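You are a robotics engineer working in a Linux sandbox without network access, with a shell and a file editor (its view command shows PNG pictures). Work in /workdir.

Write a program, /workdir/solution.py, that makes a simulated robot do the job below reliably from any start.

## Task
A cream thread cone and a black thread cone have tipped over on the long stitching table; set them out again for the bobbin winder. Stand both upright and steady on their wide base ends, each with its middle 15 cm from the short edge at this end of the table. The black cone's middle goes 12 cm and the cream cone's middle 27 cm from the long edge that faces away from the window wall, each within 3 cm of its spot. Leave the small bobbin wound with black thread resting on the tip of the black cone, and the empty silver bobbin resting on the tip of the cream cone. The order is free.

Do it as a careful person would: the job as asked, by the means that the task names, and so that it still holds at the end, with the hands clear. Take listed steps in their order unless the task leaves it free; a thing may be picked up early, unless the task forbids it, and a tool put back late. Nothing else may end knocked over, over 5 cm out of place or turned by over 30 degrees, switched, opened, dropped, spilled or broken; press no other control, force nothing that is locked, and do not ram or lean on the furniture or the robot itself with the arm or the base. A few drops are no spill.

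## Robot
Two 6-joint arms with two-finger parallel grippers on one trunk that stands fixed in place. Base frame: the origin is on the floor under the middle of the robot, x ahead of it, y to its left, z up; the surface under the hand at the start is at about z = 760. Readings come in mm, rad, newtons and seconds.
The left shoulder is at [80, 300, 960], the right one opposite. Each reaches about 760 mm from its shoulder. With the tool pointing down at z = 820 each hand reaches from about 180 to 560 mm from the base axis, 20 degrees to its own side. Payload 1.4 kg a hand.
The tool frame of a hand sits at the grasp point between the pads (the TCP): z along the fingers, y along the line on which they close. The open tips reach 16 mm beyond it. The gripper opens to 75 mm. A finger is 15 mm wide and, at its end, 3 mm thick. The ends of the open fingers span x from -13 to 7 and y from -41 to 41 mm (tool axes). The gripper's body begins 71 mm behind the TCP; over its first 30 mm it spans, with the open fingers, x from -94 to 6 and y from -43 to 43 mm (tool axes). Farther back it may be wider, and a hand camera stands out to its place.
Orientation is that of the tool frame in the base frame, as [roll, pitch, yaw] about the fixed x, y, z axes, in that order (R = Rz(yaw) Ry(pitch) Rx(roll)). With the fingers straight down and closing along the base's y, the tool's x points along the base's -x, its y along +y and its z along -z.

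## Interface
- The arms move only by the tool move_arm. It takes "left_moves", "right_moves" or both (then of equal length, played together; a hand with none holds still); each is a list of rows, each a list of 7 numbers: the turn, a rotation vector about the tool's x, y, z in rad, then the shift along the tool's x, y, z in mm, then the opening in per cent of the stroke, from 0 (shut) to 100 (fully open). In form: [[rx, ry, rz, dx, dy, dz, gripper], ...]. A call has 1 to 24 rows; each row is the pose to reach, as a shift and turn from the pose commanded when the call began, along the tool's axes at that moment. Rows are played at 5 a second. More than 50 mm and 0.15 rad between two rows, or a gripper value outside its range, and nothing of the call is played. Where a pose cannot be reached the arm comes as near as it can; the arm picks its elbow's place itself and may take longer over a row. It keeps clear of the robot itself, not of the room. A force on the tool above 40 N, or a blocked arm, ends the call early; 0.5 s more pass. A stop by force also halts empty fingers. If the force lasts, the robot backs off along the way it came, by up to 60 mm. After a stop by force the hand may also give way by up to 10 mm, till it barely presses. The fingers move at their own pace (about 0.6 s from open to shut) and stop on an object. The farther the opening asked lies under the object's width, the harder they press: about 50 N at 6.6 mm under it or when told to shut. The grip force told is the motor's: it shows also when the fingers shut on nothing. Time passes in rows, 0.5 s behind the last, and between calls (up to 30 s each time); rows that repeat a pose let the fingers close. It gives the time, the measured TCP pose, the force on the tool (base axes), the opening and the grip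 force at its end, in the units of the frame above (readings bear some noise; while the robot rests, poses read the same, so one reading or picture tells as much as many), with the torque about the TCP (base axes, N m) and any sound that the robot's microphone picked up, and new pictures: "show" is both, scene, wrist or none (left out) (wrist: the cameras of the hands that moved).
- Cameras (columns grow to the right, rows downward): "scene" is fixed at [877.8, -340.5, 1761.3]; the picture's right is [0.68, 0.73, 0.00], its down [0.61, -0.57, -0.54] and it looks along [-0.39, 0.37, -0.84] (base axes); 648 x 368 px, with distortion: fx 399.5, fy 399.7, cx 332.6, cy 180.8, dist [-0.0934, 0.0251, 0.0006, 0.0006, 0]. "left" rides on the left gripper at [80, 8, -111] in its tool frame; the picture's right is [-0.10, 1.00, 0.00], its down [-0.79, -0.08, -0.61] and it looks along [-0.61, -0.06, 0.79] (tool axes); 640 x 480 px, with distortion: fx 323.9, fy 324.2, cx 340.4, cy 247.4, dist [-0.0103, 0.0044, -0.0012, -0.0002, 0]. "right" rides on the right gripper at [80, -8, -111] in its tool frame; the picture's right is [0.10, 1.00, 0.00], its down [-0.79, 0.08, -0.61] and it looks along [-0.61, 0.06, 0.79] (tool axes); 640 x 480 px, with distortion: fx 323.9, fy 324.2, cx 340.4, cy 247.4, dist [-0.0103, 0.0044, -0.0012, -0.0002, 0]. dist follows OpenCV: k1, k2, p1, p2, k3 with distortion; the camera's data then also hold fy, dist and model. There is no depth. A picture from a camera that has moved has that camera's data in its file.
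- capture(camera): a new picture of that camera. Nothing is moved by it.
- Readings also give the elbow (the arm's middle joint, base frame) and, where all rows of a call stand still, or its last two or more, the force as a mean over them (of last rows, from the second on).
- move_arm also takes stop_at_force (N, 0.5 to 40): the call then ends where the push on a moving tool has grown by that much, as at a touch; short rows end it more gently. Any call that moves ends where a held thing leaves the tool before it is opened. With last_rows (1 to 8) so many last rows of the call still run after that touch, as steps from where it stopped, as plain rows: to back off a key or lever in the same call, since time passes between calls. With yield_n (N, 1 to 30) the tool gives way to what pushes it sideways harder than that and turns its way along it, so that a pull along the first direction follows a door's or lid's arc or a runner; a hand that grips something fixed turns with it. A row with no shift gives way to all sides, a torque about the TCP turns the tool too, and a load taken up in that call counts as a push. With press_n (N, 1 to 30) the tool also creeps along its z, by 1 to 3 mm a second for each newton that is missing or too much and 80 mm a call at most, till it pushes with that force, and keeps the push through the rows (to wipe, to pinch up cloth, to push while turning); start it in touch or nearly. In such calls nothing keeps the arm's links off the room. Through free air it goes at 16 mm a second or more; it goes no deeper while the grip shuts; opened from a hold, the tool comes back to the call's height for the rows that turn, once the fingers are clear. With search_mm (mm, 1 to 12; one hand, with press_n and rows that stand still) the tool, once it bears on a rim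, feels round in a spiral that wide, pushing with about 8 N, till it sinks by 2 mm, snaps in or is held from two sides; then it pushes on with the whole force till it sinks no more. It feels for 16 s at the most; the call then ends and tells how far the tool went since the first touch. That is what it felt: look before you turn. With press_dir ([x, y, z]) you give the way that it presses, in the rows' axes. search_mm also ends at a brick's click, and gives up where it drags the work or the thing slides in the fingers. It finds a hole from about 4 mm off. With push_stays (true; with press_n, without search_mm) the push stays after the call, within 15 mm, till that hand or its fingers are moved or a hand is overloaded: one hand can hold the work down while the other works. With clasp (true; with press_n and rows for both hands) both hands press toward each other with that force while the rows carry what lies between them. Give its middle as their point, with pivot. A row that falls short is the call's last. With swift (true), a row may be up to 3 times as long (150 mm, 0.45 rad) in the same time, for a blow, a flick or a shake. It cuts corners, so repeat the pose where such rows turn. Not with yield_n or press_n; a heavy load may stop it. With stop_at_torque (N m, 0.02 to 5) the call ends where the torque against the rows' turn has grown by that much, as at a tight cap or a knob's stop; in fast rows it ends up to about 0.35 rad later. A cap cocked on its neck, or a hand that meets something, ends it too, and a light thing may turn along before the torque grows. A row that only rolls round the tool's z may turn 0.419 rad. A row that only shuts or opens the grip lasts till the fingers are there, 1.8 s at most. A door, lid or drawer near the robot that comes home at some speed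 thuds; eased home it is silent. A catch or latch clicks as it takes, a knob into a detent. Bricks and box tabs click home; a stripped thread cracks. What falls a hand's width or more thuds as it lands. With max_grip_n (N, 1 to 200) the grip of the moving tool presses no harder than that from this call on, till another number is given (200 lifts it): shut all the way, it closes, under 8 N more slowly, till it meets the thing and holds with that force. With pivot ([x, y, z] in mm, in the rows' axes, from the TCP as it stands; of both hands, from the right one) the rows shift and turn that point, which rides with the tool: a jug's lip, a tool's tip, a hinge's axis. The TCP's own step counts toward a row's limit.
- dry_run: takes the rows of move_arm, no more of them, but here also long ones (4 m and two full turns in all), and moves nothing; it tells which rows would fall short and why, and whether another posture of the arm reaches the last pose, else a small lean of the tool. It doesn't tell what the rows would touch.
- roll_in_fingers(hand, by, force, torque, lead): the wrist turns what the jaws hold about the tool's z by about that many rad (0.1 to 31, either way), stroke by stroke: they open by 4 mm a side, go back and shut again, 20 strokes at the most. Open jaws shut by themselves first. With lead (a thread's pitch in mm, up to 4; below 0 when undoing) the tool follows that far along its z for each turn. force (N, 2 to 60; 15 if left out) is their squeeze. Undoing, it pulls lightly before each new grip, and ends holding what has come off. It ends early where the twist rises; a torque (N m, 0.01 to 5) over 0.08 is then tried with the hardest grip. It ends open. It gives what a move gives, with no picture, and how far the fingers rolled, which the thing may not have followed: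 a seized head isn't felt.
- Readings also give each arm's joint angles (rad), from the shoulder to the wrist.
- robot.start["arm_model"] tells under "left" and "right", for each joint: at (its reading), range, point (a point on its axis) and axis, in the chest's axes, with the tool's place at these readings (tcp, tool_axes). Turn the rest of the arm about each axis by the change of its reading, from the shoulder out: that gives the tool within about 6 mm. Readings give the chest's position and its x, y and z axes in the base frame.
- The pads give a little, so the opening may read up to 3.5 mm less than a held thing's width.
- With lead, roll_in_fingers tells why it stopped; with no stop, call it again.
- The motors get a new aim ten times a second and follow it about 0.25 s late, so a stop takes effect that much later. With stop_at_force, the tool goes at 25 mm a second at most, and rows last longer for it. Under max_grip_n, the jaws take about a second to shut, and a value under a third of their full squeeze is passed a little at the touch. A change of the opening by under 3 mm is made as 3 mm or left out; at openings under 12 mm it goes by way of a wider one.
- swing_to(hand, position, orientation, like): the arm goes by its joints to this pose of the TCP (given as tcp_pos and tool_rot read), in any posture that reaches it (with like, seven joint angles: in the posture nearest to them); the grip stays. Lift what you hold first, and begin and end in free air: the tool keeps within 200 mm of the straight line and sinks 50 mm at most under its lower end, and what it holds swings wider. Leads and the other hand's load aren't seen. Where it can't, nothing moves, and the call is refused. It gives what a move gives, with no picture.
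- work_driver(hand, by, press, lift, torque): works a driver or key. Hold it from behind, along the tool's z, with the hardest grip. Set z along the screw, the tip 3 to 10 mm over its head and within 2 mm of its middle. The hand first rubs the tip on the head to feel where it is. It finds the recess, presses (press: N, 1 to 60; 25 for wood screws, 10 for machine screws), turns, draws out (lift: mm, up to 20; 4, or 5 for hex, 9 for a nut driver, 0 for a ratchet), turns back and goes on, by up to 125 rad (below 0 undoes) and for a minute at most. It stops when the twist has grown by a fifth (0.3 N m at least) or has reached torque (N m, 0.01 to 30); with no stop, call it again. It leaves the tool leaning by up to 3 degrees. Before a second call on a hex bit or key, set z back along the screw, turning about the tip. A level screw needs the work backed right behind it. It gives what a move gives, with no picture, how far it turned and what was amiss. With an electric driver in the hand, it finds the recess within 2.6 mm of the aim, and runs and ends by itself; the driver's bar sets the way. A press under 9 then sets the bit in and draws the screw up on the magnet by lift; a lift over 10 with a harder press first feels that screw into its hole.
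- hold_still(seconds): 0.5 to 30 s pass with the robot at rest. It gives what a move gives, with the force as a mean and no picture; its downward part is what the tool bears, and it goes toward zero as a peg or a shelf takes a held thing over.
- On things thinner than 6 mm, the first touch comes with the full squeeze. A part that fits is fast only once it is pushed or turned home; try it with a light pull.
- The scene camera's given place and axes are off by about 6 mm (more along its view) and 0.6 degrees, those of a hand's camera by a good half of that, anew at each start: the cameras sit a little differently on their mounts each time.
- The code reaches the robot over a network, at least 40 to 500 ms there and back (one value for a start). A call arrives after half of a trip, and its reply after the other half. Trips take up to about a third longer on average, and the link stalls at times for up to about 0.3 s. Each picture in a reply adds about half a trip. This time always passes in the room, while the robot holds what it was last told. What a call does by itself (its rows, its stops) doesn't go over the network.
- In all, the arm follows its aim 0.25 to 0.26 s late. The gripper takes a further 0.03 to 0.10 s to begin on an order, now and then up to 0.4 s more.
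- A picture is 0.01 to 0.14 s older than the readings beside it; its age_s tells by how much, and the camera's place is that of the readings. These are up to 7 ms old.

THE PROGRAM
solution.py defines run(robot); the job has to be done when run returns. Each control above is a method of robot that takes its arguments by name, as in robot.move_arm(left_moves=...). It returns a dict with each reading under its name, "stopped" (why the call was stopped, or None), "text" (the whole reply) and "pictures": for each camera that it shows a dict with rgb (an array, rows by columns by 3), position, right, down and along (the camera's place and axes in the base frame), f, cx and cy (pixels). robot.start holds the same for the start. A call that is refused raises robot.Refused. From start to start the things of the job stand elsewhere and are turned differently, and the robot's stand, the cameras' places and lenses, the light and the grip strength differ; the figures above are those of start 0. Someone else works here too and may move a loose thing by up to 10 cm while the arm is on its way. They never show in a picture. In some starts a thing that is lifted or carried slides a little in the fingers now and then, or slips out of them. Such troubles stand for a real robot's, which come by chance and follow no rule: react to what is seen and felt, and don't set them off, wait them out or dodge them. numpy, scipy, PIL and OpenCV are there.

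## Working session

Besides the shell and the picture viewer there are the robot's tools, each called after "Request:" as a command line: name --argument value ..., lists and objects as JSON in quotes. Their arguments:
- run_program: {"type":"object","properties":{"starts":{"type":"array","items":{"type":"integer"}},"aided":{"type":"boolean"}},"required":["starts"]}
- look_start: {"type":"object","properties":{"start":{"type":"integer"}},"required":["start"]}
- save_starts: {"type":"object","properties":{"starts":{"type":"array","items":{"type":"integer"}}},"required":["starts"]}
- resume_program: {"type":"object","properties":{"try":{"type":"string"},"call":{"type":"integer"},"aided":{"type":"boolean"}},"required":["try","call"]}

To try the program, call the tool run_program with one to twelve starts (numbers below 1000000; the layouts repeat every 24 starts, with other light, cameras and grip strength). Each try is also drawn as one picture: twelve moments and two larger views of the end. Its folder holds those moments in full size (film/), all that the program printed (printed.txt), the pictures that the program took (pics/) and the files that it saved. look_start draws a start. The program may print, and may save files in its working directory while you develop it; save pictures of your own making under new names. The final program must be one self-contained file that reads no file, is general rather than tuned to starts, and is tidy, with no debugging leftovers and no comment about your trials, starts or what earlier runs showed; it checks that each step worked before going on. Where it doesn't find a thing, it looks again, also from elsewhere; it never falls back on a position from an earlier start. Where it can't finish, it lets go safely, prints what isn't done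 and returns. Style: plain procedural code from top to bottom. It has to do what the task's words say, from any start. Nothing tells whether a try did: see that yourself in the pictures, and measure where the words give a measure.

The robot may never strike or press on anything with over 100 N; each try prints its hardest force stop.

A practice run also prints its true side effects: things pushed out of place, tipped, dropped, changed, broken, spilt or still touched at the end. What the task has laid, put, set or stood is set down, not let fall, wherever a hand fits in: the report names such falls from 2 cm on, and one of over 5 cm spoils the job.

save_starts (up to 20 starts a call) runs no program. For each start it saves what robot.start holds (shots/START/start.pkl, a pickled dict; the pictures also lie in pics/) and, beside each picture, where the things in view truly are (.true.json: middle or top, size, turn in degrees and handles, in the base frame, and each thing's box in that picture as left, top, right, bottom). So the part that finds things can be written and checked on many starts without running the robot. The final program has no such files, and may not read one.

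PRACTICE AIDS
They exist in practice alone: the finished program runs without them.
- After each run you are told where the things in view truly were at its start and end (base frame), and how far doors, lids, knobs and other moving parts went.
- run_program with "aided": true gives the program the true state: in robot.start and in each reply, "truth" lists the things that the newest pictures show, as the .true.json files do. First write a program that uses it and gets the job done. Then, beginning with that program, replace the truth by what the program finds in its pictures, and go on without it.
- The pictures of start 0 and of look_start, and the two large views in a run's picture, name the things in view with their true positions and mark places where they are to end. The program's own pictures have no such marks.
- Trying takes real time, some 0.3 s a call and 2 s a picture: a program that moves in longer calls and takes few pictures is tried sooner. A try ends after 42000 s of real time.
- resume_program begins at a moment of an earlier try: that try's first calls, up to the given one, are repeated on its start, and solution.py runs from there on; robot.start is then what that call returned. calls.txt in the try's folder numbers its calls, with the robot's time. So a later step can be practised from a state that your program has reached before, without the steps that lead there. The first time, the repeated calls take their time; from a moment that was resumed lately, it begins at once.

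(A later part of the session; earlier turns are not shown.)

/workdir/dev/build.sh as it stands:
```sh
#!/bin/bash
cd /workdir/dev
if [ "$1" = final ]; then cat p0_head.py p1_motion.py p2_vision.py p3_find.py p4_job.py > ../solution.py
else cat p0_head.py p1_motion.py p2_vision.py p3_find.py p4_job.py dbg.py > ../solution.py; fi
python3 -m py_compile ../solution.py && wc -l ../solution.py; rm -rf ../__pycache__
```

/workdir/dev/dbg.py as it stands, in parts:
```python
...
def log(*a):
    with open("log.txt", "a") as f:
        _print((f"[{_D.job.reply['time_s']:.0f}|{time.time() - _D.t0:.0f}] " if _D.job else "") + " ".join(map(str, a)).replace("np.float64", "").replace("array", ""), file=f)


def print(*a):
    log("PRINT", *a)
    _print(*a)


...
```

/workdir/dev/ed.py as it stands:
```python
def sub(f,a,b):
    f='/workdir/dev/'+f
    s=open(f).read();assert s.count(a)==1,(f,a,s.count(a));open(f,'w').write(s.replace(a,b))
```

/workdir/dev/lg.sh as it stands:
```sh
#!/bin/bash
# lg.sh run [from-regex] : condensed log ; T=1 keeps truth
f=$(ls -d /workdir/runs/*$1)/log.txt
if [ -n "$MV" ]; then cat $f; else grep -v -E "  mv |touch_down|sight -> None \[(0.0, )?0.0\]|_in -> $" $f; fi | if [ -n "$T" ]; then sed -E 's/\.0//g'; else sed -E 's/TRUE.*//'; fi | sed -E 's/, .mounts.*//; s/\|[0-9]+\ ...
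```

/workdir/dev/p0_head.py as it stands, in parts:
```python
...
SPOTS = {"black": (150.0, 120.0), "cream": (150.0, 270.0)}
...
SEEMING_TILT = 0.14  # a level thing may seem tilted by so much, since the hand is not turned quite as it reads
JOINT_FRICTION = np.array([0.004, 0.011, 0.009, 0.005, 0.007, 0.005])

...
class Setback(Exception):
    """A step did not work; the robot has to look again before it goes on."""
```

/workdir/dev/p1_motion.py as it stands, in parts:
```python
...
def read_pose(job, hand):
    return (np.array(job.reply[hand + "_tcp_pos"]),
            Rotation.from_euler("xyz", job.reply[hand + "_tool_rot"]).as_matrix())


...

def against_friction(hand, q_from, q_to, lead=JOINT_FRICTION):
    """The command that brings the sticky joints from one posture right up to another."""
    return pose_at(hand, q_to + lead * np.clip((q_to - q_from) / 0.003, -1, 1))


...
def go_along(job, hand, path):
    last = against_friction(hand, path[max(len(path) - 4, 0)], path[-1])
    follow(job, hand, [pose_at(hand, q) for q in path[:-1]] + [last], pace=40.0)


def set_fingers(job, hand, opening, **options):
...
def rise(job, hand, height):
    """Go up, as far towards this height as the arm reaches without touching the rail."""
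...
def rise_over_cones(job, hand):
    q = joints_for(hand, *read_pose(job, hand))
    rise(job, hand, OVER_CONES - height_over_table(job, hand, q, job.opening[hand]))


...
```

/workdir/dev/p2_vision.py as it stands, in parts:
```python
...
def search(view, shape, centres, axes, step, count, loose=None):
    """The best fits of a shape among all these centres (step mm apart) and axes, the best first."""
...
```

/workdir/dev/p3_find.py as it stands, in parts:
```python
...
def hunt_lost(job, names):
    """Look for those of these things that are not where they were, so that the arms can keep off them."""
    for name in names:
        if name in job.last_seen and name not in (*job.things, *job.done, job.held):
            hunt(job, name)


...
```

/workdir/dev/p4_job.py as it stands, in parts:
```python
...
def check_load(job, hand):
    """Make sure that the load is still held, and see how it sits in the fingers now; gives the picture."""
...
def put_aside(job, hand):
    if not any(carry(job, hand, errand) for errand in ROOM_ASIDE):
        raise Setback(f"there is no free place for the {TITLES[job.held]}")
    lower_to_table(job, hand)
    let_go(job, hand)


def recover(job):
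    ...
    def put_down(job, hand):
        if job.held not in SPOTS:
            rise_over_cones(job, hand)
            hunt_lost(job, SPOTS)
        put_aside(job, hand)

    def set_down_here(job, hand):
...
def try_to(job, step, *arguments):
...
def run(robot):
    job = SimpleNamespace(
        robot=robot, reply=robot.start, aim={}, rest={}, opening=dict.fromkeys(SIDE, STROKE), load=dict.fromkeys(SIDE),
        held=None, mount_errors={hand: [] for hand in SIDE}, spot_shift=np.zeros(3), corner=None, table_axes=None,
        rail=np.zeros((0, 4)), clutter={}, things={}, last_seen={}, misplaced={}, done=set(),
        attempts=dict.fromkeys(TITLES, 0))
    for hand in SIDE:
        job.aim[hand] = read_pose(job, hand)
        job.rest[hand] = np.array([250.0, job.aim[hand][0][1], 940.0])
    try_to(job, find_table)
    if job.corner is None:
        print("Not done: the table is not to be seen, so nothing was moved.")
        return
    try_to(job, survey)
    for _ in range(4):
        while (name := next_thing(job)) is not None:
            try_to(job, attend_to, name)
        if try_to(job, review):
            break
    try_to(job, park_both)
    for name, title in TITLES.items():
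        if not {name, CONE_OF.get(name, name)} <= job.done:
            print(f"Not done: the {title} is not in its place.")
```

```bash
cd /workdir/dev; MV=1 T=1 W=210 ./lg.sh 035_start418 HOOK 2>/dev/null | grep -v "bobbins_in\|cones_in" | head -110
```

```text
[131] HOOK falsify notes
[131] pick_up === wound ['tip', 'aside']
[131] plan_grasp -> wound ['tip', 'aside'] right cost -1.46 [606.8 -71.7 781.1] head -12 lean 39 op 48 room 20
[136]       mv right 14 at [464.7 -32.1 925.1] defl [-3.9  1.6  1.6] F [-2.9, -2.8, -0.7] q2 1.50 op 75 0 
[136]   LOOK 22 right look_closely [4] TRUE thread [440, -72, 822] 0; thread [450, 75, 822] 0; empty  [623, -82, 766] 0; bobbin [514, 167, 765] 0; thread [846, -240, 822] 0
[136] sight -> None [(0.14), (0.14), (0.15)]
[136] sight -> None [(06), (0.19), (0.15)]
[136] take_in -> (['wound'], 'clutter', 14
[136] plan_grasp -> wound ['tip', 'aside'] right cost -1.67 [607.  -68.8 780. ] head -12 lean 38 op 48 room 23
[145]       mv right 14 at [601.3 -61.7 845.5] defl [ 4.1  6.4 28.6] F [-6.9, -3.5, 5.6] q2 11 op 47.5 0 
[145]   LOOK 23 right hover_over [2] TRUE thread [440, -72, 822] 0; thread [450, 75, 822] 0; empty  [623, -82, 766] 0; bobbin [514, 167, 765] 0; thread [846, -240, 822] 0; thread [926, -240, 822] 0
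[145] sight -> None [(01), (08)]
[145] sight -> (0.70 [614.7 -72.9 771.4] ax [ -1  -7 100]) moved [ 1.8 -3.2  0.7]
[148]       mv right 1 at [603.9 -57.7 842. ] defl [ 1.4 16.4 51. ] F [-7.7, -2.4, 13.7] q2 11 op 47.5 0 
[148]       mv right 1 at [603.9 -58.4 841.6] defl [ 2.4 22.4 58.6] F [0.8, 3.8, 16.6] q2 11 op 47.5 0.1 
[149]       mv right 1 at [603.8 -58.4 841.3] defl [ 2.3 22.5 58.3] F [-5.4, 1.5, 16] q2 10 op 47.5 0.1 
[150]       mv right 1 at [603.5 -58.4 841.2] defl [ 2.  22.5 58.2] F [-7.3, -0.3, 16.2] q2 10 op 47.5 0.2 
[151]       mv right 1 at [603.5 -58.4 841.2] defl [ 2.  22.5 58.2] F [-7, -1.1, 15.7] q2 10 op 47.5 0 
[151]   LOOK 24 right reach_round [2] TRUE thread [440, -72, 822] 0; thread [450, 75, 822] 0; empty  [623, -82, 766] 0; bobbin [514, 167, 765] 0; thread [846, -240, 822] 0; thread [926, -240, 822] 0
[151] sight -> (0.70 [614.8 -74.6 769.4] ax [  0  -8 100]) moved [ 0.  -1.7 -2. ]
[151] touch_down === right
[153]       mv right 1 at [618.2 -50.7 848.6] defl [11.4 28.  81.5] F [-1.2, 2.1, 20.7] q2 0.97 op 47.5 0.1 
[154]       mv right 1 at [625.6 -47.5 852.8] defl [18.9 31.3 91.7] F [-3.2, 1.4, 21.5] q2 0.97 op 47.5 0 
[154]   LOOK 25 right reach_round [2] TRUE thread [452, -67, 827] 11; thread [450, 75, 822] 0; empty  [623, -82, 766] 0; bobbin [514, 167, 765] 0; thread [846, -240, 822] 0; thread [926, -240, 822] 0
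[154] sight -> (0.67 [615.2 -72.5 767.3] ax [  0  -8 100]) moved [ 0.4  2.1 -2.1]
[159]       mv right 1 at [517.1 -46.  866. ] defl [ 1.4 -0.3 -5.3] F [8.3, 5.6, -0.3] q2 1.37 op 47.5 0 
[159] touch_down === right
[161]       mv right 1 at [521.8 -46.3 846.7] defl [1.2 2.9 8.2] F [-0.3, 0.5, 2] q2 1.40 op 47.5 0 
[162]       mv right 1 at [521.  -45.7 838.8] defl [1.5 1.7 6.3] F [-0.5, 0.8, 0.9] q2 1.41 op 47.5 0.1 
[163]       mv right 1 at [520.4 -46.8 832.5] defl [0.3 1.6 6. ] F [-4.9, -3.2, 0.9] q2 1.43 op 47.5 0 
[164]       mv right 1 at [519.9 -46.  826.6] defl [-1.3  1.4  4.1] F [-0.5, -0.8, 1.5] q2 1.43 op 47.5 0.1 
[165]       mv right 1 at [520.8 -44.8 820.8] defl [0.7 4.3 6.2] F [-6.3, -4.8, 1.5] q2 1.44 op 47.5 0.1 
[165] PRINT Setback: nothing was there to bear on.
[165] recover === 
[168]       mv right 1 at [520.7 -45.8 925. ] defl [-1.2 -1.7 -9.8] F [-1.2, -1, -3.2] q2 1.20 op 47.5 0 
[168] attend_to === empty
[168] pick_up === empty ['tip', 'aside']
[168] plan_grasp -> empty ['tip', 'aside'] left cost -1.16 [536.3 203.  780.9] head -12 lean 45 op 48 room 18
[173]       mv right 16 at [ 249.1 -221.8  940.5] defl [2.4 1.6 0.1] F [2.6, 1.5, 0.5] q2 26 op 47.5 0 
[177]       mv left 14 at [504.3 211.5 925.3] defl [-1.9  2.6  2.5] F [-6.5, 2, -2.3] q2 1.16 op 75 0.1 
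[177]   LOOK 26 left look_closely [4] TRUE thread [343, -65, 786] 96; thread [450, 75, 822] 0; empty  [623, -82, 766] 0; bobbin [514, 167, 765] 0
[177] sight -> None [(08), (0.1)]
[177] sight -> None [(08), (0.1), (01)]
[177] PRINT Setback: a cone that stood on its spot has been moved.
[177] recover === 
[183]       mv left 1 at [504.8 212.5 928.5] defl [-0.4  1.2 -0.5] F [-7.5, 1.4, -2.4] q2 1.15 op 75 0.1 
[183] attend_to === black
[183] check_spot === black 17
[187]       mv left 14 at [249.6 303.5 939.5] defl [ 3.1 -1.3 -0.7] F [2.8, -0.7, 0.6] q2 2.11 op 75 0.1 
[192]       mv right 14 at [ 245.8   19.1 1016.2] defl [-0.8 -0.6  0.1] F [-1.5, -3.9, -1.9] q2 1.26 op 74.5 0 
[192]   LOOK 27 right overviews [2] TRUE thread [343, -65, 786] 96; thread [450, 75, 822] 0; empty  [623, -82, 766] 0; bobbin [514, 167, 765] 0
[192] set_right -> (np.True_, ([ 135.9,   18. , 1091.7]))
[192] sight -> (0.56 [445.7  71.1 821.6] ax [ -2   2 100]) moved [-3.3 -5.9 -0.9]
[192] shift_spots -> (np.True_, 'shift', ([3.3, 5.9, 0. ]), {'black': ([-1.9,  1.1])})
[192] attend_to === wound
[192] pick_up === wound ['tip', 'aside']
[192] plan_grasp -> wound ['tip', 'aside'] right cost -1.98 [525.7 -49.9 850.6] head 44 lean 26 op 48 room 24
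[197]       mv right 16 at [491.9 -81.3 921.4] defl [-0.7  1.6  4. ] F [-3.5, -1.6, 2] q2 1.39 op 74.5 0.1 
[197]   LOOK 28 right look_closely [2] TRUE thread [343, -65, 786] 96; thread [450, 75, 822] 0; empty  [623, -82, 766] 0; bobbin [514, 167, 765] 0; thread [846, -240, 822] 0
[197] sight -> (0.64 [454.7  83.  837.8] ax [  0 -13  99]) moved [ 5.6  6.  14.6]
[197] sight -> None [(07), (07), (07)]
[197] take_in -> (['black', 'empty'], 'clutter', 7
[197] sight -> None [(05), (0.1), (07)]
[197] PRINT Setback: the wound bobbin is not where it was.
[197] recover === 
[203]       mv right 1 at [490.8 -81.4 926.6] defl [-2.4 -0.7 -6.6] F [0.9, 0.4, -1] q2 1.38 op 74.5 0.2 
[203] attend_to === empty
[203] hunt === wound
[206]       mv right 8 at [441.2 -69.5 928.5] defl [ 1.2  0.5 -3.6] F [4.9, 2.5, 0.3] q2 1.94 op 74.5 0 
[206]   LOOK 29 right hunt [4] TRUE thread [343, -65, 786] 96; thread [450, 75, 822] 0; empty  [623, -82, 766] 0; bobbin [514, 167, 765] 0; thread [846, -240, 822] 0
[206] sight -> (0.66 [450.8  85.4 841. ] ax [ -2 -11  99]) moved [-3.9  2.4  3.2]
[206] sight -> None [(0.11), (0.1), (08)]
[206] take_in -> (['black', 'wound'], 'clutter', 18
[206] pick_up === empty ['tip', 'aside']
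[206] plan_grasp -> empty ['tip', 'aside'] left cost -1.94 [528.7 198.9 779.4] head 20 lean 23 op 48 room 31
[214]       mv right 14 at [ 248.6 -222.2  938. ] defl [2.3 1.4 0.8] F [1.8, 1.1, 1.3] q2 26 op 74.5 0.1 
[218]       mv left 14 at [491.3 189.4 924.8] defl [-3.   1.7  2. ] F [-5.8, 1.8, -1.8] q2 1.19 op 75 0 
[218]   LOOK 30 left look_closely [11] TRUE thread [343, -65, 786] 96; thread [450, 75, 822] 0; empty  [623, -82, 766] 0; bobbin [514, 167, 765] 0
[218] sight -> (0.51 [448.8  77.7 823.7] ax [  2  -2 100]) moved [ -2.   -7.7 -17.4]
[218] sight -> None [(0.51), (0.12), 0]
[218] take_in -> (['black', 'empty', 'wound'], 'clutter', 5
[218] plan_grasp -> empty ['tip', 'aside'] left cost -1.97 [512.8 168.7 765.3] head 12 lean 23 op 48 room 35
[227]       mv left 8 at [507.3 168.1 809.6] defl [ 3.5 -0.2  6.4] F [-0.5, 0.3, 1.2] q2 1.55 op 48 0 
[227]   LOOK 31 left hover_over [3] TRUE thread [343, -65, 786] 96; thread [450, 75, 822] 0; empty  [623, -82, 766] 0; bobbin [553, 91, 765] 0
[227] sight -> None [(0.25), (0.25)]
[227] sight -> None [(0.25), (02), (08)]
[227] PRINT Setback: the empty bobbin is not where it was.
[227] recover === 
[231]       mv left 1 at [507.4 168.9 925.8] defl [-1.2  1.2 -8.2] F [-6.6, 2.2, -4.2] q2 1.26 op 48 0.1 
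[231] attend_to === wound
[231] hunt === empty
[234]       mv left 4 at [471.7 156.5 928. ] defl [ 1.2  2.6 -1.2] F [-2.5, 1.6, -2.3] q2 1.24 op 75 0.2 
[234]   LOOK 32 left hunt [7] TRUE thread [343, -65, 786] 96; thread [450, 75, 822] 0; empty  [623, -82, 766] 0; bobbin [553, 91, 765] 0
[234] sight -> (0.59 [448.4  76.6 823.8] ax [  0  -1 100]) moved [-0.3 -1.1  0.2]
[234] sight -> None [(0.59), (0.26), 0]
[234] take_in -> (['black', 'wound', 'empty'], 'clutter', 8
[234] pick_up === wound ['tip', 'aside']
[234] plan_grasp -> wound ['tip', 'aside'] right cost -0.76 [609.4 -68.4 780.1] head -4 lean 31 op 48 room 10
[242]       mv left 14 at [249.8 303.7 939.6] defl [ 3.3  0.6 -0.6] F [2.9, -1, -0.4] q2 2.11 op 75 0 
[247]       mv right 16 at [527.1 -91.9 925.5] defl [-2.9 -2.3  2.5] F [-5.4, -3.1, -0.9] q2 1.23 op 74.5 0.1 
[247]   LOOK 33 right look_closely [2] TRUE thread [343, -65, 786] 96; thread [450, 75, 822] 0; empty  [623, -82, 766] 0; bobbin [553, 91, 765] 0; thread [846, -240, 822] 0; thread [926, -240, 822] 0
[247] sight -> None [(05)]
[247] sight -> None [(06), (06), (07)]
[247] take_in -> (['empty'], 'clutter', 15
[247] sight -> (0.82 [614.7 -74.9 777.3] ax [  0  -3 100]) moved [ 0.5 -6.2  7.2]
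[247] plan_grasp -> wound ['tip', 'aside'] right cost -0.79 [611.9 -78.9 787.2] head 52 lean 31 op 48 room 25
[256]       mv right 12 at [608.2 -84.1 834.6] defl [1.9 1.2 9.7] F [-7.9, -1.7, -0.3] q2 0.64 op 47.7 0.1 
[256]   LOOK 34 right hover_over [1] TRUE thread [343, -65, 786] 96; thread [450, 75, 822] 0; empty  [623, -82, 766] 0; bobbin [553, 91, 765] 0; thread [846, -240, 822] 0; thread [926, -240, 822] 0
[256] sight -> None [(01)]
[256] sight -> (0.81 [616.1 -84.5 774.9] ax [  1  -5 100]) moved [ 1.4 -9.6 -2.3]
```

```bash
cd /workdir/dev; T=1 W=210 ./lg.sh 035_start431 "cream cone stands 51" 2>/dev/null | grep -v "bobbins_in\|cones_in" | head -70
```

```text
[499] PRINT Setback: the cream cone stands 51 mm off its spot.
[499] recover === 
[499] attend_to === cream
[499] pick_up === cream ['spot', 'aside']
[499] plan_grasp -> cream ['spot', 'aside'] right cost -0.85 [350.7 -50.4 851.6] head -28 lean 15 op 75 room 41
[503]   LOOK 92 right look_closely [5] TRUE thread [349, -63, 822] 0; thread [390, 102, 822] 0; empty  [351, -62, 891] 0; bobbin [389, 103, 890] 0
[503] sight -> None [(06), (0.32), (0.12)]
[503] take_in -> (['cream'], 'clutter', 0
[503] plan_grasp -> cream ['spot', 'aside'] right cost -0.94 [351.5 -46.3 846.4] head -28 lean 15 op 75 room 41
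[510]   LOOK 93 right hover_over [2] TRUE thread [349, -63, 822] 0; thread [390, 102, 822] 0; empty  [351, -62, 891] 0; bobbin [389, 103, 890] 0
[510] sight -> None [(03), (0.27), (09)]
[510] sight -> (0.48 [352.  -49.5 830.2] ax [ -9  -1 100]) moved [-1.1 -3.9  3.7]
[513]   LOOK 94 right reach_round [4] TRUE thread [349, -63, 822] 0; thread [390, 102, 822] 0; empty  [351, -62, 891] 0; bobbin [389, 103, 890] 0
[513] sight -> (0.44 [349.9 -50.7 829. ] ax [-10  -1 100]) moved [-2.  -1.2 -1.2]
[516]   LOOK 95 right reach_round [5] TRUE thread [349, -63, 822] 0; thread [390, 102, 822] 0; empty  [351, -62, 891] 0; bobbin [389, 103, 890] 0; thread [757, -240, 822] 0
[516] sight -> (0.47 [346.6 -50.7 829. ] ax [-10  -1  99]) moved [-3.4 -0.1  0. ]
[516] reach_round -> (00 [ 5.8  0.5 18.6] ax [-17  -6 -98])
[522]   LOOK 96 right check_load [14] TRUE thread [348, -64, 864] 1; thread [390, 102, 822] 0; empty  [350, -63, 932] 1; bobbin [389, 103, 890] 0
[522] check_load -> ('(00 [ 6.9 -0.5 17.9] ax [-19  -6 -98])', [(0.53), (0.48), (0.48)])
[522] shift_spots -> (np.True_, 'shift', ([ 6.2, 11.2,  0. ]), {'cream': ([26. , 44.1])})
[527] PRINT Setback: the right arm stopped: stopped in row 10 (right hand): the held thing left the tool; the commanded pose is now the measured one.
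[527] recover === 
[527] put_aside === right
[530]   LOOK 97 right check_load [2] TRUE thread [485, -141, 824] 2; thread [390, 102, 822] 0; empty  [488, -145, 892] 2; bobbin [389, 103, 890] 0; thread [757, -240, 822] 0; thread [837, -240, 822] 0
[530] check_load -> ('(00 [13.6  3.3 54.6] ax [-10  -9 -99])', [(0.44), (0.47), (0.2)])
[530] carry -> aside [ 492.3 -136.9  842. ] head -4 lean 12
[533] let_go === right
[538] attend_to === cream
[538] pick_up === cream ['spot', 'aside']
[538] plan_grasp -> cream ['spot', 'aside'] right cost -0.85 [ 485.2 -136.4  850.5] head 12 lean 15 op 75 room 41
[540]   LOOK 98 right look_closely [2] TRUE thread [484, -139, 822] 0; thread [390, 102, 822] 0; empty  [486, -141, 891] 0; bobbin [389, 103, 890] 0; thread [757, -240, 822] 0; thread [837, -240, 822] 0
[540] sight -> None [(04)]
[540] take_in -> (['cream'], 'clutter', 7
[540] plan_grasp -> cream ['spot', 'aside'] right cost -0.97 [ 486.6 -131.6  850.9] head 12 lean 15 op 75 room 41
[547]   LOOK 99 right hover_over [6] TRUE thread [484, -139, 822] 0; thread [390, 102, 822] 0; empty  [486, -141, 891] 0; bobbin [389, 103, 890] 0; thread [757, -240, 822] 0; thread [837, -240, 822] 0
[547] sight -> (0.45 [ 488.4 -131.2  830.3] ax [ -8  -2 100]) moved [ 0.3  0.  -0.7]
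[550]   LOOK 100 right reach_round [2] TRUE thread [484, -139, 822] 0; thread [390, 102, 822] 0; empty  [486, -141, 891] 0; bobbin [389, 103, 890] 0; thread [757, -240, 822] 0; thread [837, -240, 822] 0
[550] sight -> (0.50 [ 486.  -131.2  827.8] ax [ -8  -2 100]) moved [-2.4 -0.1 -2.4]
[552]   LOOK 101 right reach_round [2] TRUE thread [484, -139, 822] 0; thread [390, 102, 822] 0; empty  [486, -141, 891] 0; bobbin [389, 103, 890] 0; thread [757, -240, 822] 0; thread [837, -240, 822] 0
[552] sight -> (0.52 [ 483.8 -132.5  827.6] ax [ -8  -2 100]) moved [-2.2 -1.2 -0.3]
[552] reach_round -> (00 [ 4.7  0.3 17.5] ax [-18  -1 -98])
[562]   LOOK 102 right check_load [46, 45, 2] TRUE thread [485, -140, 825] 1; thread [390, 102, 822] 0; empty  [491, -148, 894] 1; bobbin [389, 103, 890] 0; thread [757, -240, 822] 0; thread [837, -240, 822] 0
[562] check_load -> ('(00 [ 5.5  0.  17.3] ax [-18   0 -98])', [(0.33), (0.34), (0.24)])
[562] shift_spots -> (False, 'shift', ([ 6.2, 11.2,  0. ]), False)
[566]   LOOK 103 right check_load [2] TRUE thread [329, -105, 824] 3; thread [390, 102, 822] 0; empty  [336, -112, 893] 3; bobbin [389, 103, 890] 0
[566] check_load -> ('(00 [10.4 -1.2 53.3] ax [-14   0 -99])', [(0.22), (0.47), (0.23)])
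[566] carry -> spot [322.8 -94.6 840.5] head 4 lean 10
[569]   LOOK 104 scene place_in_scene [] TRUE thread [328, -105, 824] 2; thread [390, 102, 822] 0; empty  [334, -113, 892] 2; bobbin [389, 103, 890] 0
[569] shift_spots -> (np.True_, 'shift', ([ 5. , -2.9,  0. ]), {'cream': ([ 7.7, 15.1])})
[574]   LOOK 105 right check_load [2] TRUE thread [315, -120, 856] 6; thread [390, 102, 822] 0; empty  [327, -126, 925] 6; bobbin [389, 103, 890] 0
[574] check_load -> ('(00 [10.1 -0.3 54.5] ax [-14   0 -99])', [(0.61)])
[574] carry -> spot [ 322.3 -107.6  876.7] head 4 lean 8
[578]   LOOK 106 scene place_in_scene [] TRUE thread [315, -120, 825] 5; thread [390, 102, 822] 0; empty  [326, -127, 893] 5; bobbin [389, 103, 890] 0
[578] shift_spots -> (np.True_, 'shift', ([15. ,  1.6,  0. ]), {'cream': ([-13.2,  -6.7])})
[583]   LOOK 107 right check_load [2] TRUE thread [329, -114, 860] 3; thread [390, 102, 822] 0; empty  [338, -121, 928] 3; bobbin [389, 103, 890] 0
[583] check_load -> ('(00 [ 9.3 -0.5 54.4] ax [-12   0 -99])', [(0.6)])
[583] carry -> spot [ 331.6 -104.   877.9] head 4 lean 8
[588]   LOOK 108 scene place_in_scene [] TRUE thread [326, -115, 823] 1; thread [390, 102, 822] 0; empty  [332, -124, 891] 1; bobbin [389, 103, 890] 0
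[588] shift_spots -> (np.True_, 'shift', ([ 8.7, -2.4,  0. ]), {'cream': ([1.4, 1.9])})
[588] let_go === right
[593] check_cone === cream right
[593]   LOOK 109 right check_cone [5] TRUE thread [326, -116, 822] 0; thread [390, 102, 822] 0; empty  [297, -244, 766] 180; bobbin [389, 103, 890] 0
[593] sight -> (0.55 [ 331.5 -104.4  830.9] ax [ -9  -3 100]) moved [7.2 2.3 3.7]
[593] check_spot === cream 17
[597]   LOOK 110 right overviews [3] TRUE thread [326, -116, 822] 0; thread [390, 102, 822] 0; empty  [297, -244, 766] 180; bobbin [389, 103, 890] 0
[597] set_right -> (np.True_, ([ 158.2,  -80.1, 1107.9]))
[597] sight -> (0.50 [ 317.2 -114.3  823.3] ax [ -1   0 100]) moved [-14.3  -9.9   0.8]
[597] shift_spots -> (np.True_, 'shift', ([14.3,  9.9,  0. ]), {'cream': ([ 2.8, -8.3])})
[597] review === 
[597] check_bobbin === wound
```

```bash
cd /workdir/dev; MV=1 W=170 ./lg.sh 035_start431 "LOOK 95" 2>/dev/null | grep -v "bobbins_in\|cones_in\|sight" | head -64
cat > t125.py <<'E'
import glob,re,numpy as np,collections
D=collections.defaultdict(list)
for f in sorted(glob.glob('/workdir/runs/02[4-6]*/log.txt')+glob.glob('/workdir/runs/03[1-4]*/log.txt')):
    L=open(f).read().split('\n');td=False
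    for i,l in enumerate(L):
        if 'touch_down ===' in l: td=True;continue
        m=re.search(r'mv (\w+) (\d+) at \[(.*?)\] defl \[(.*?)\].* op ([\d.]+) ([\d.]+)',l)
        if not m:
            td=False;continue
        d=np.array(m[4].split(),float);op=float(m[5]);g=float(m[6])
        load='cone' if g>5 and op>35 else 'bobbin' if g>5 else 'empty'
        kind='touch' if td else 'path' if int(m[2])>2 else 'glide'
        D[load,kind].append((np.linalg.norm(d),f.split('/')[3],l[:12],d))
for k,v in sorted(D.items()):
    a=np.array([x[0] for x in v]);v.sort(key=lambda x:-x[0])
    print(k,len(a),np.percentile(a,[50,90,99,99.8]).round(0))
    for x in v[:6]: print('      %.0f'%x[0],*x[1:])
E
python3 t125.py
```

```text
[516]   LOOK 95 right reach_round [5] 
[516] reach_round -> (0.00 [ 5.8  0.5 18.6] ax [-17  -6 -98])
[518]       mv right 1 at [346.7 -51.7 848.8] defl [-0.3 -0.2  0.3] F [-0.4, -0.1, -0.6] q2 1.74 op 75.0 0.0 
[520]       mv right 2 at [347.1 -51.5 848.9] defl [0.1 0.  0.4] F [0.2, 0.5, 0.6] q2 1.74 op 51.5 33.8 
[522]       mv right 1 at [347.3 -52.6 890.4] defl [-1.5 -2.5 -9.7] F [-0.1, 1.2, -3.5] q2 1.63 op 51.5 34.2 
[522]   LOOK 96 right check_load [14] 
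[522] check_load -> ('(0.00 [ 6.9 -0.5 17.9] ax [-19  -6 -98])', [(0.53), (0.48), (0.48)])
[522] shift_spots -> (np.True_, 'shift', ([ 6.2, 11.2,  0. ]), {'cream': ([26. , 44.1])})
[527]       mv right 8 at [326.  -87.7 886.4] defl [-0.5  0.5  0. ] F [0.2, -0.4, -0.3] q2 1.80 op 44.0 33.7 
[527] PRINT Setback: the right arm stopped: stopped in row 10 (right hand): the held thing left the tool; the commanded pose is now the measured one.
[527] recover === 
[527] put_aside === right
[530]       mv right 10 at [ 490.6 -137.2  886.4] defl [-2.2  0.4  2. ] F [-7.3, -0.7, -0.9] q2 1.06 op 44.0 33.8 
[530]   LOOK 97 right check_load [2] 
[530] check_load -> ('(0.00 [13.6  3.3 54.6] ax [-10  -9 -99])', [(0.44), (0.47), (0.2)])
[530] carry -> aside [ 492.3 -136.9  842. ] head -4 lean 12
[530] touch_down === right
[532]       mv right 1 at [ 489.7 -137.   885.9] defl [ 0.9  0.9 13.3] F [-2.7, -0.4, 3.7] q2 1.08 op 44.0 33.4 
[533]       mv right 1 at [ 489.7 -137.   885.7] defl [ 1.   1.4 19.9] F [5.8, 3.8, 9.4] q2 1.09 op 44.0 33.7 
[533] let_go === right
[534]       mv right 1 at [ 489.5 -136.8  886.9] defl [-0.2  0.2  1.2] F [0.6, 0.3, 1.4] q2 1.09 op 44.0 33.4 
[535]       mv right 2 at [ 488.7 -137.1  885.3] defl [-1.  -0.1 -0.4] F [2.9, 1.1, 1.9] q2 1.10 op 75.0 0.1 
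[538]       mv right 1 at [ 479.7 -140.3  973.5] defl [0.  0.3 1.3] F [2.6, 1.4, 0.9] q2 0.79 op 75.0 0.1 
[538] attend_to === cream
[538] pick_up === cream ['spot', 'aside']
[538] plan_grasp -> cream ['spot', 'aside'] right cost -0.85 [ 485.2 -136.4  850.5] head 12 lean 15 op 75.0 room 41
[540]       mv right 8 at [ 462.3 -142.1  922. ] defl [ 0.9 -2.  -5.2] F [4.6, 1.5, 0.4] q2 1.30 op 75.0 0.1 
[540]   LOOK 98 right look_closely [2] 
[540] take_in -> (['cream'], 'clutter', 7
[540] plan_grasp -> cream ['spot', 'aside'] right cost -0.97 [ 486.6 -131.6  850.9] head 12 lean 15 op 75.0 room 41
[547]       mv right 4 at [ 482.3 -133.5  931.6] defl [ 0.1 -0.7  3.8] F [0.5, 0.8, -0.3] q2 1.13 op 75.0 0.1 
[547]   LOOK 99 right hover_over [6] 
[550]       mv right 1 at [ 483.5 -131.9  885.6] defl [1.  0.6 6.8] F [0.0, -1.3, 3.2] q2 1.26 op 75.0 0.0 
[550]   LOOK 100 right reach_round [2] 
[552]       mv right 1 at [ 483.9 -132.7  845.7] defl [2.  0.4 5. ] F [0.2, 0.7, 1.9] q2 1.37 op 75.0 0.1 
[552]   LOOK 101 right reach_round [2] 
[552] reach_round -> (0.00 [ 4.7  0.3 17.5] ax [-18  -1 -98])
[554]       mv right 1 at [ 484.1 -132.7  846. ] defl [0.2 0.  0.3] F [1.9, 0.3, 0.3] q2 1.37 op 75.0 0.0 
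[556]       mv right 2 at [ 484.6 -132.6  845.7] defl [0.7 0.1 0. ] F [4.2, 1.9, 1.5] q2 1.37 op 51.5 33.2 
[559]       mv right 1 at [ 483.2 -133.4  883.4] defl [ -3.2  -1.5 -14.5] F [0.0, 0.5, -2.4] q2 1.25 op 52.1 0.1 
[562]   LOOK 102 right check_load [46, 45, 2] 
[562] check_load -> ('(0.00 [ 5.5  0.  17.3] ax [-18   0 -98])', [(0.33), (0.34), (0.24)])
[562] shift_spots -> (False, 'shift', ([ 6.2, 11.2,  0. ]), False)
[566]       mv right 10 at [328.5 -93.  885. ] defl [ 6.5  1.8 -1.8] F [4.7, 2.2, 0.5] q2 1.85 op 43.7 33.8 
[566]   LOOK 103 right check_load [2] 
[566] check_load -> ('(0.00 [10.4 -1.2 53.3] ax [-14   0 -99])', [(0.22), (0.47), (0.23)])
[566] carry -> spot [322.8 -94.6 840.5] head 4 lean 10
[566] touch_down === right
[568]       mv right 1 at [326.7 -92.8 883.5] defl [ 9.3  0.1 15.2] F [3.1, 1.3, 10.0] q2 1.86 op 43.7 33.2 
[569]       mv right 1 at [326.5 -92.9 883.1] defl [ 9.2  0.1 20.8] F [1.6, 0.4, 13.2] q2 1.87 op 43.7 33.8 
[569]   LOOK 104 scene place_in_scene [] 
[569] shift_spots -> (np.True_, 'shift', ([ 5. , -2.9,  0. ]), {'cream': ([ 7.7, 15.1])})
[572]       mv right 1 at [326.3 -94.4 919.7] defl [-1.6 -2.6 -9.2] F [0.8, 0.0, -3.6] q2 1.76 op 43.7 33.1 
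[574]       mv right 4 at [ 319.9 -110.3  915.6] defl [ 1.1  0.1 -0.8] F [-1.8, -0.5, -2.5] q2 1.76 op 43.7 33.4 
[574]   LOOK 105 right check_load [2] 
[574] check_load -> ('(0.00 [10.1 -0.3 54.5] ax [-14   0 -99])', [(0.61)])
[574] carry -> spot [ 322.3 -107.6  876.7] head 4 lean 8
[574] touch_down === right
[577]       mv right 1 at [ 318.8 -109.1  883.7] defl [-0.7  1.1 14.2] F [3.2, 1.9, 8.9] q2 1.86 op 43.7 33.4 
[578]       mv right 1 at [ 319.3 -110.4  883.1] defl [-0.6  0.2 19.5] F [1.7, 2.0, 13.0] q2 1.87 op 43.7 33.4 
[578]   LOOK 106 scene place_in_scene [] 
[578] shift_spots -> (np.True_, 'shift', ([15. ,  1.6,  0. ]), {'cream': ([-13.2,  -6.7])})
[581]       mv right 1 at [ 319.2 -110.9  919.6] defl [-1.6 -1.5 -9. ] F [1.0, 0.4, -4.7] q2 1.76 op 43.7 33.2 
[583]       mv right 4 at [ 332.5 -104.7  919.7] defl [-3.3 -0.5 -1.8] F [-4.0, -1.2, -2.9] q2 1.71 op 43.7 33.6 
('bobbin', 'glide') 1482 [ 4.  9. 13. 16.]
      17 031_start321 [255|498]    [ -2.7  -2.4 -16.7]
      17 032_start412 [158|346]    [ -4.3  -1.4 -15.9]
      16 024_start202 [151|341]    [ -5.   -1.9 -15.1]
      16 025_start225 [212|446]    [ -3.4  -2.2 -15.4]
      15 025_start220 [299|648]    [ -2.7  -1.4 -14.9]
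      15 024_start186 [290|580]    [ -4.9   1.8 -13.9]
('bobbin', 'path') 197 [ 4.  7.  9. 11.]
      11 024_start186 [307|619]    [-5.1  1.4 -9.6]
      11 033_start405 [342|684]    [ 0.4 -6.  -8.9]
      9 033_start418 [296|568]    [ 2.9 -1.7  8.2]
      8 031_start321 [259|510]    [-2.2  1.2 -7.7]
      8 025_start223 [167|380]    [-0.1  4.   6.8]
      8 025_start226 [164|335]    [3.4 0.5 7. ]
('bobbin', 'touch') 556 [ 8. 17. 32. 57.]
      64 026_start235 [144|321]    [ 7.9 -2.4 63.4]
      57 026_start235 [143|318]    [ 7.1 -3.4 56.7]
      55 033_start418 [243|458]    [ 19.9 -19.9  47. ]
      50 033_start418 [242|457]    [ 20.4 -18.6  41.4]
      37 031_start321 [264|523]    [18.6  2.9 31.3]
      33 025_start225 [222|478]    [17.4 -2.8 28. ]
('cone', 'glide') 484 [ 2. 28. 32. 34.]
      34 024_start178 [110|280]    [-10.1  -4.6 -31.9]
      34 033_start418 [111|205]    [-10.2  -4.5 -31.8]
      32 025_start226 [101|209]    [ -9.2  -5.1 -30.3]
      32 025_start217 [121|260]    [ -9.5  -5.9 -30. ]
      32 024_start202 [60|149]     [-10.1   3.3 -30.1]
      31 024_start178 [57|158]     [-10.5   3.1 -29.5]
('cone', 'path') 173 [ 4.  8. 15. 17.]
      17 025_start216 [138|323]    [ -1.2   2.8 -17.2]
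      15 034_start412 [198|447]    [  3.1  -5.4 -13.8]
      15 026_start261 [180|426]    [ -0.6   5.2 -13.9]
      14 026_start238 [79|190]     [ -0.3   3.2 -13.2]
      14 034_start429 [206|473]    [ -2.3  -0.8 -13.3]
      13 033_start429 [200|368]    [ -2.8  -1.  -13.1]
('cone', 'touch') 360 [14. 23. 36. 52.]
      54 024_start214 [174|398]    [ 2.8 -7.6 53.8]
      51 024_start214 [173|396]    [ 5.  -4.  50.4]
      46 024_start180 [143|330]    [ 0.9 -0.8 46.1]
      39 024_start180 [142|327]    [ 0.3 -0.6 38.8]
      34 033_start407 [68|131]     [ 3.3 -1.7 34.2]
      32 032_start405 [256|563]    [-0.3  5.5 31.4]
('empty', 'glide') 1988 [ 5.  9. 14. 17.]
      25 025_start225 [171|369]    [ 14.7   1.2 -20.2]
      20 024_start186 [267|540]    [ -5.9   6.4 -17.7]
      18 025_start221 [383|878]    [ -5.6   0.9 -17.3]
      17 034_start412 [332|768]    [  0.3  -7.2 -15.7]
      17 031_start321 [244|475]    [ -3.6  -3.4 -16. ]
      16 034_start412 [333|770]    [  0.9  -7.7 -13.5]
('empty', 'path') 1884 [ 4.  7. 10. 12.]
      15 025_start216 [114|261]    [ -3.7  -4.4 -13.9]
      14 034_start412 [126|280]    [  0.4   4.9 -13.2]
      14 034_start412 [330|764]    [ 7.6 -2.1 11.4]
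      12 033_start429 [374|703]    [8.3 4.8 7.1]
      12 026_start234 [227|494]    [ -1.3   2.5 -11.5]
      12 032_start406 [77|163]     [ -3.6  -3.7 -10.5]
('empty', 'touch') 691 [14. 22. 25. 26.]
      27 034_start418 [223|523]    [ 3.3 -1.7 27.1]
      26 026_start237 [189|407]    [-3.7 -3.2 25.8]
      26 034_start412 [291|660]    [ 8.6 -3.2 24.3]
      26 033_start412 [287|561]    [ 4.  -2.9 25.2]
      25 032_start403 [202|434]    [ 5.9  5.  24.1]
      25 025_start220 [420|922]    [ 2.2 -5.5 24.4]
```

```bash
cd /workdir/dev; sed -i 's/d=np.array(m\[4\].split(),float);/d=np.array(m[4].split(),float);d[2]=max(d[2],0);/' t125.py; python3 t125.py | grep -A3 -E "glide|path"
cat > e7.py <<'E'
from ed import sub
sub('p1_motion.py','''def against_friction(''','''def check_lag(job, hand):
    """The soft arm hardly feels a thing in its way, but it stays far behind its aim; that it sags is usual."""
    lag = read_pose(job, hand)[0] - job.aim[hand][0]
    if np.hypot(np.linalg.norm(lag[:2]), max(lag[2], 0.0)) > MOST_LAG:
        raise Setback(f"something is in the way of the {hand} arm")


def against_friction(''')
sub('p1_motion.py','''    for _ in range(4):
        if within is None or np.linalg.norm(read_pose(job, hand)[0] - place) < within:
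            break
''','''    for _ in range(0 if within is None else 4):
        check_lag(job, hand)
        if np.linalg.norm(read_pose(job, hand)[0] - place) < within:
            break
''')
sub('p1_motion.py','''+ [last], pace=40.0)
''','''+ [last], pace=40.0)
    check_lag(job, hand)
''')
sub('p0_head.py','''JOINT_FRICTION =''','''MOST_LAG = 24.0
JOINT_FRICTION =''')
sub('p4_job.py','''        if job.held not in SPOTS:
            rise_over_cones(job, hand)
            hunt_lost(job, SPOTS)
        put_aside(job, hand)
''','''        if job.held in SPOTS:
            rise(job, hand, 25.0)
            check_load(job, hand)
        else:
            rise_over_cones(job, hand)
            hunt_lost(job, SPOTS)
        put_aside(job, hand)
''')
sub('p4_job.py','''            try_to(job, attend_to, name)
''','''            if not try_to(job, attend_to, name):
                try_to(job, review)
''')
E
python3 e7.py && ./build.sh && awk 'length>120' p?_*.py
```

```text
('bobbin', 'glide') 1482 [ 2.  5.  9. 10.]
      10 025_start220 [467|1031]   [ 0.6 -5.8  8.5]
      10 034_start410 [325|732]    [-0.2  3.2  9.1]
      10 024_start202 [264|588]    [1.  1.9 9.3]
--
('bobbin', 'path') 197 [3. 6. 8. 8.]
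      9 033_start418 [296|568]    [ 2.9 -1.7  8.2]
      8 025_start223 [167|380]    [-0.1  4.   6.8]
      8 025_start226 [164|335]    [3.4 0.5 7. ]
--
('cone', 'glide') 484 [ 2. 11. 13. 13.]
      13 024_start186 [70|160]     [-12.    5.1   0. ]
      13 024_start168 [155|356]    [-11.1  -6.4   0. ]
      13 025_start219 [118|266]    [-11.4  -5.5   0. ]
--
('cone', 'path') 173 [2. 4. 6. 6.]
      6 024_start182 [272|619]    [-3.3  5.4  0. ]
      6 034_start412 [198|447]    [ 3.1 -5.4  0. ]
      6 025_start216 [223|523]    [-4.2 -4.2  0. ]
--
('empty', 'glide') 1988 [ 2.  6. 10. 13.]
      15 025_start225 [171|369]    [14.7  1.2  0. ]
      15 034_start429 [340|779]    [10.3  9.5  4.1]
      14 034_start429 [339|777]    [10.3  8.2  4.2]
--
('empty', 'path') 1884 [ 3.  6.  9. 10.]
      14 034_start412 [330|764]    [ 7.6 -2.1 11.4]
      12 033_start429 [374|703]    [8.3 4.8 7.1]
      11 024_start185 [237|520]    [ 2.8  0.8 10.5]
1821 ../solution.py
```

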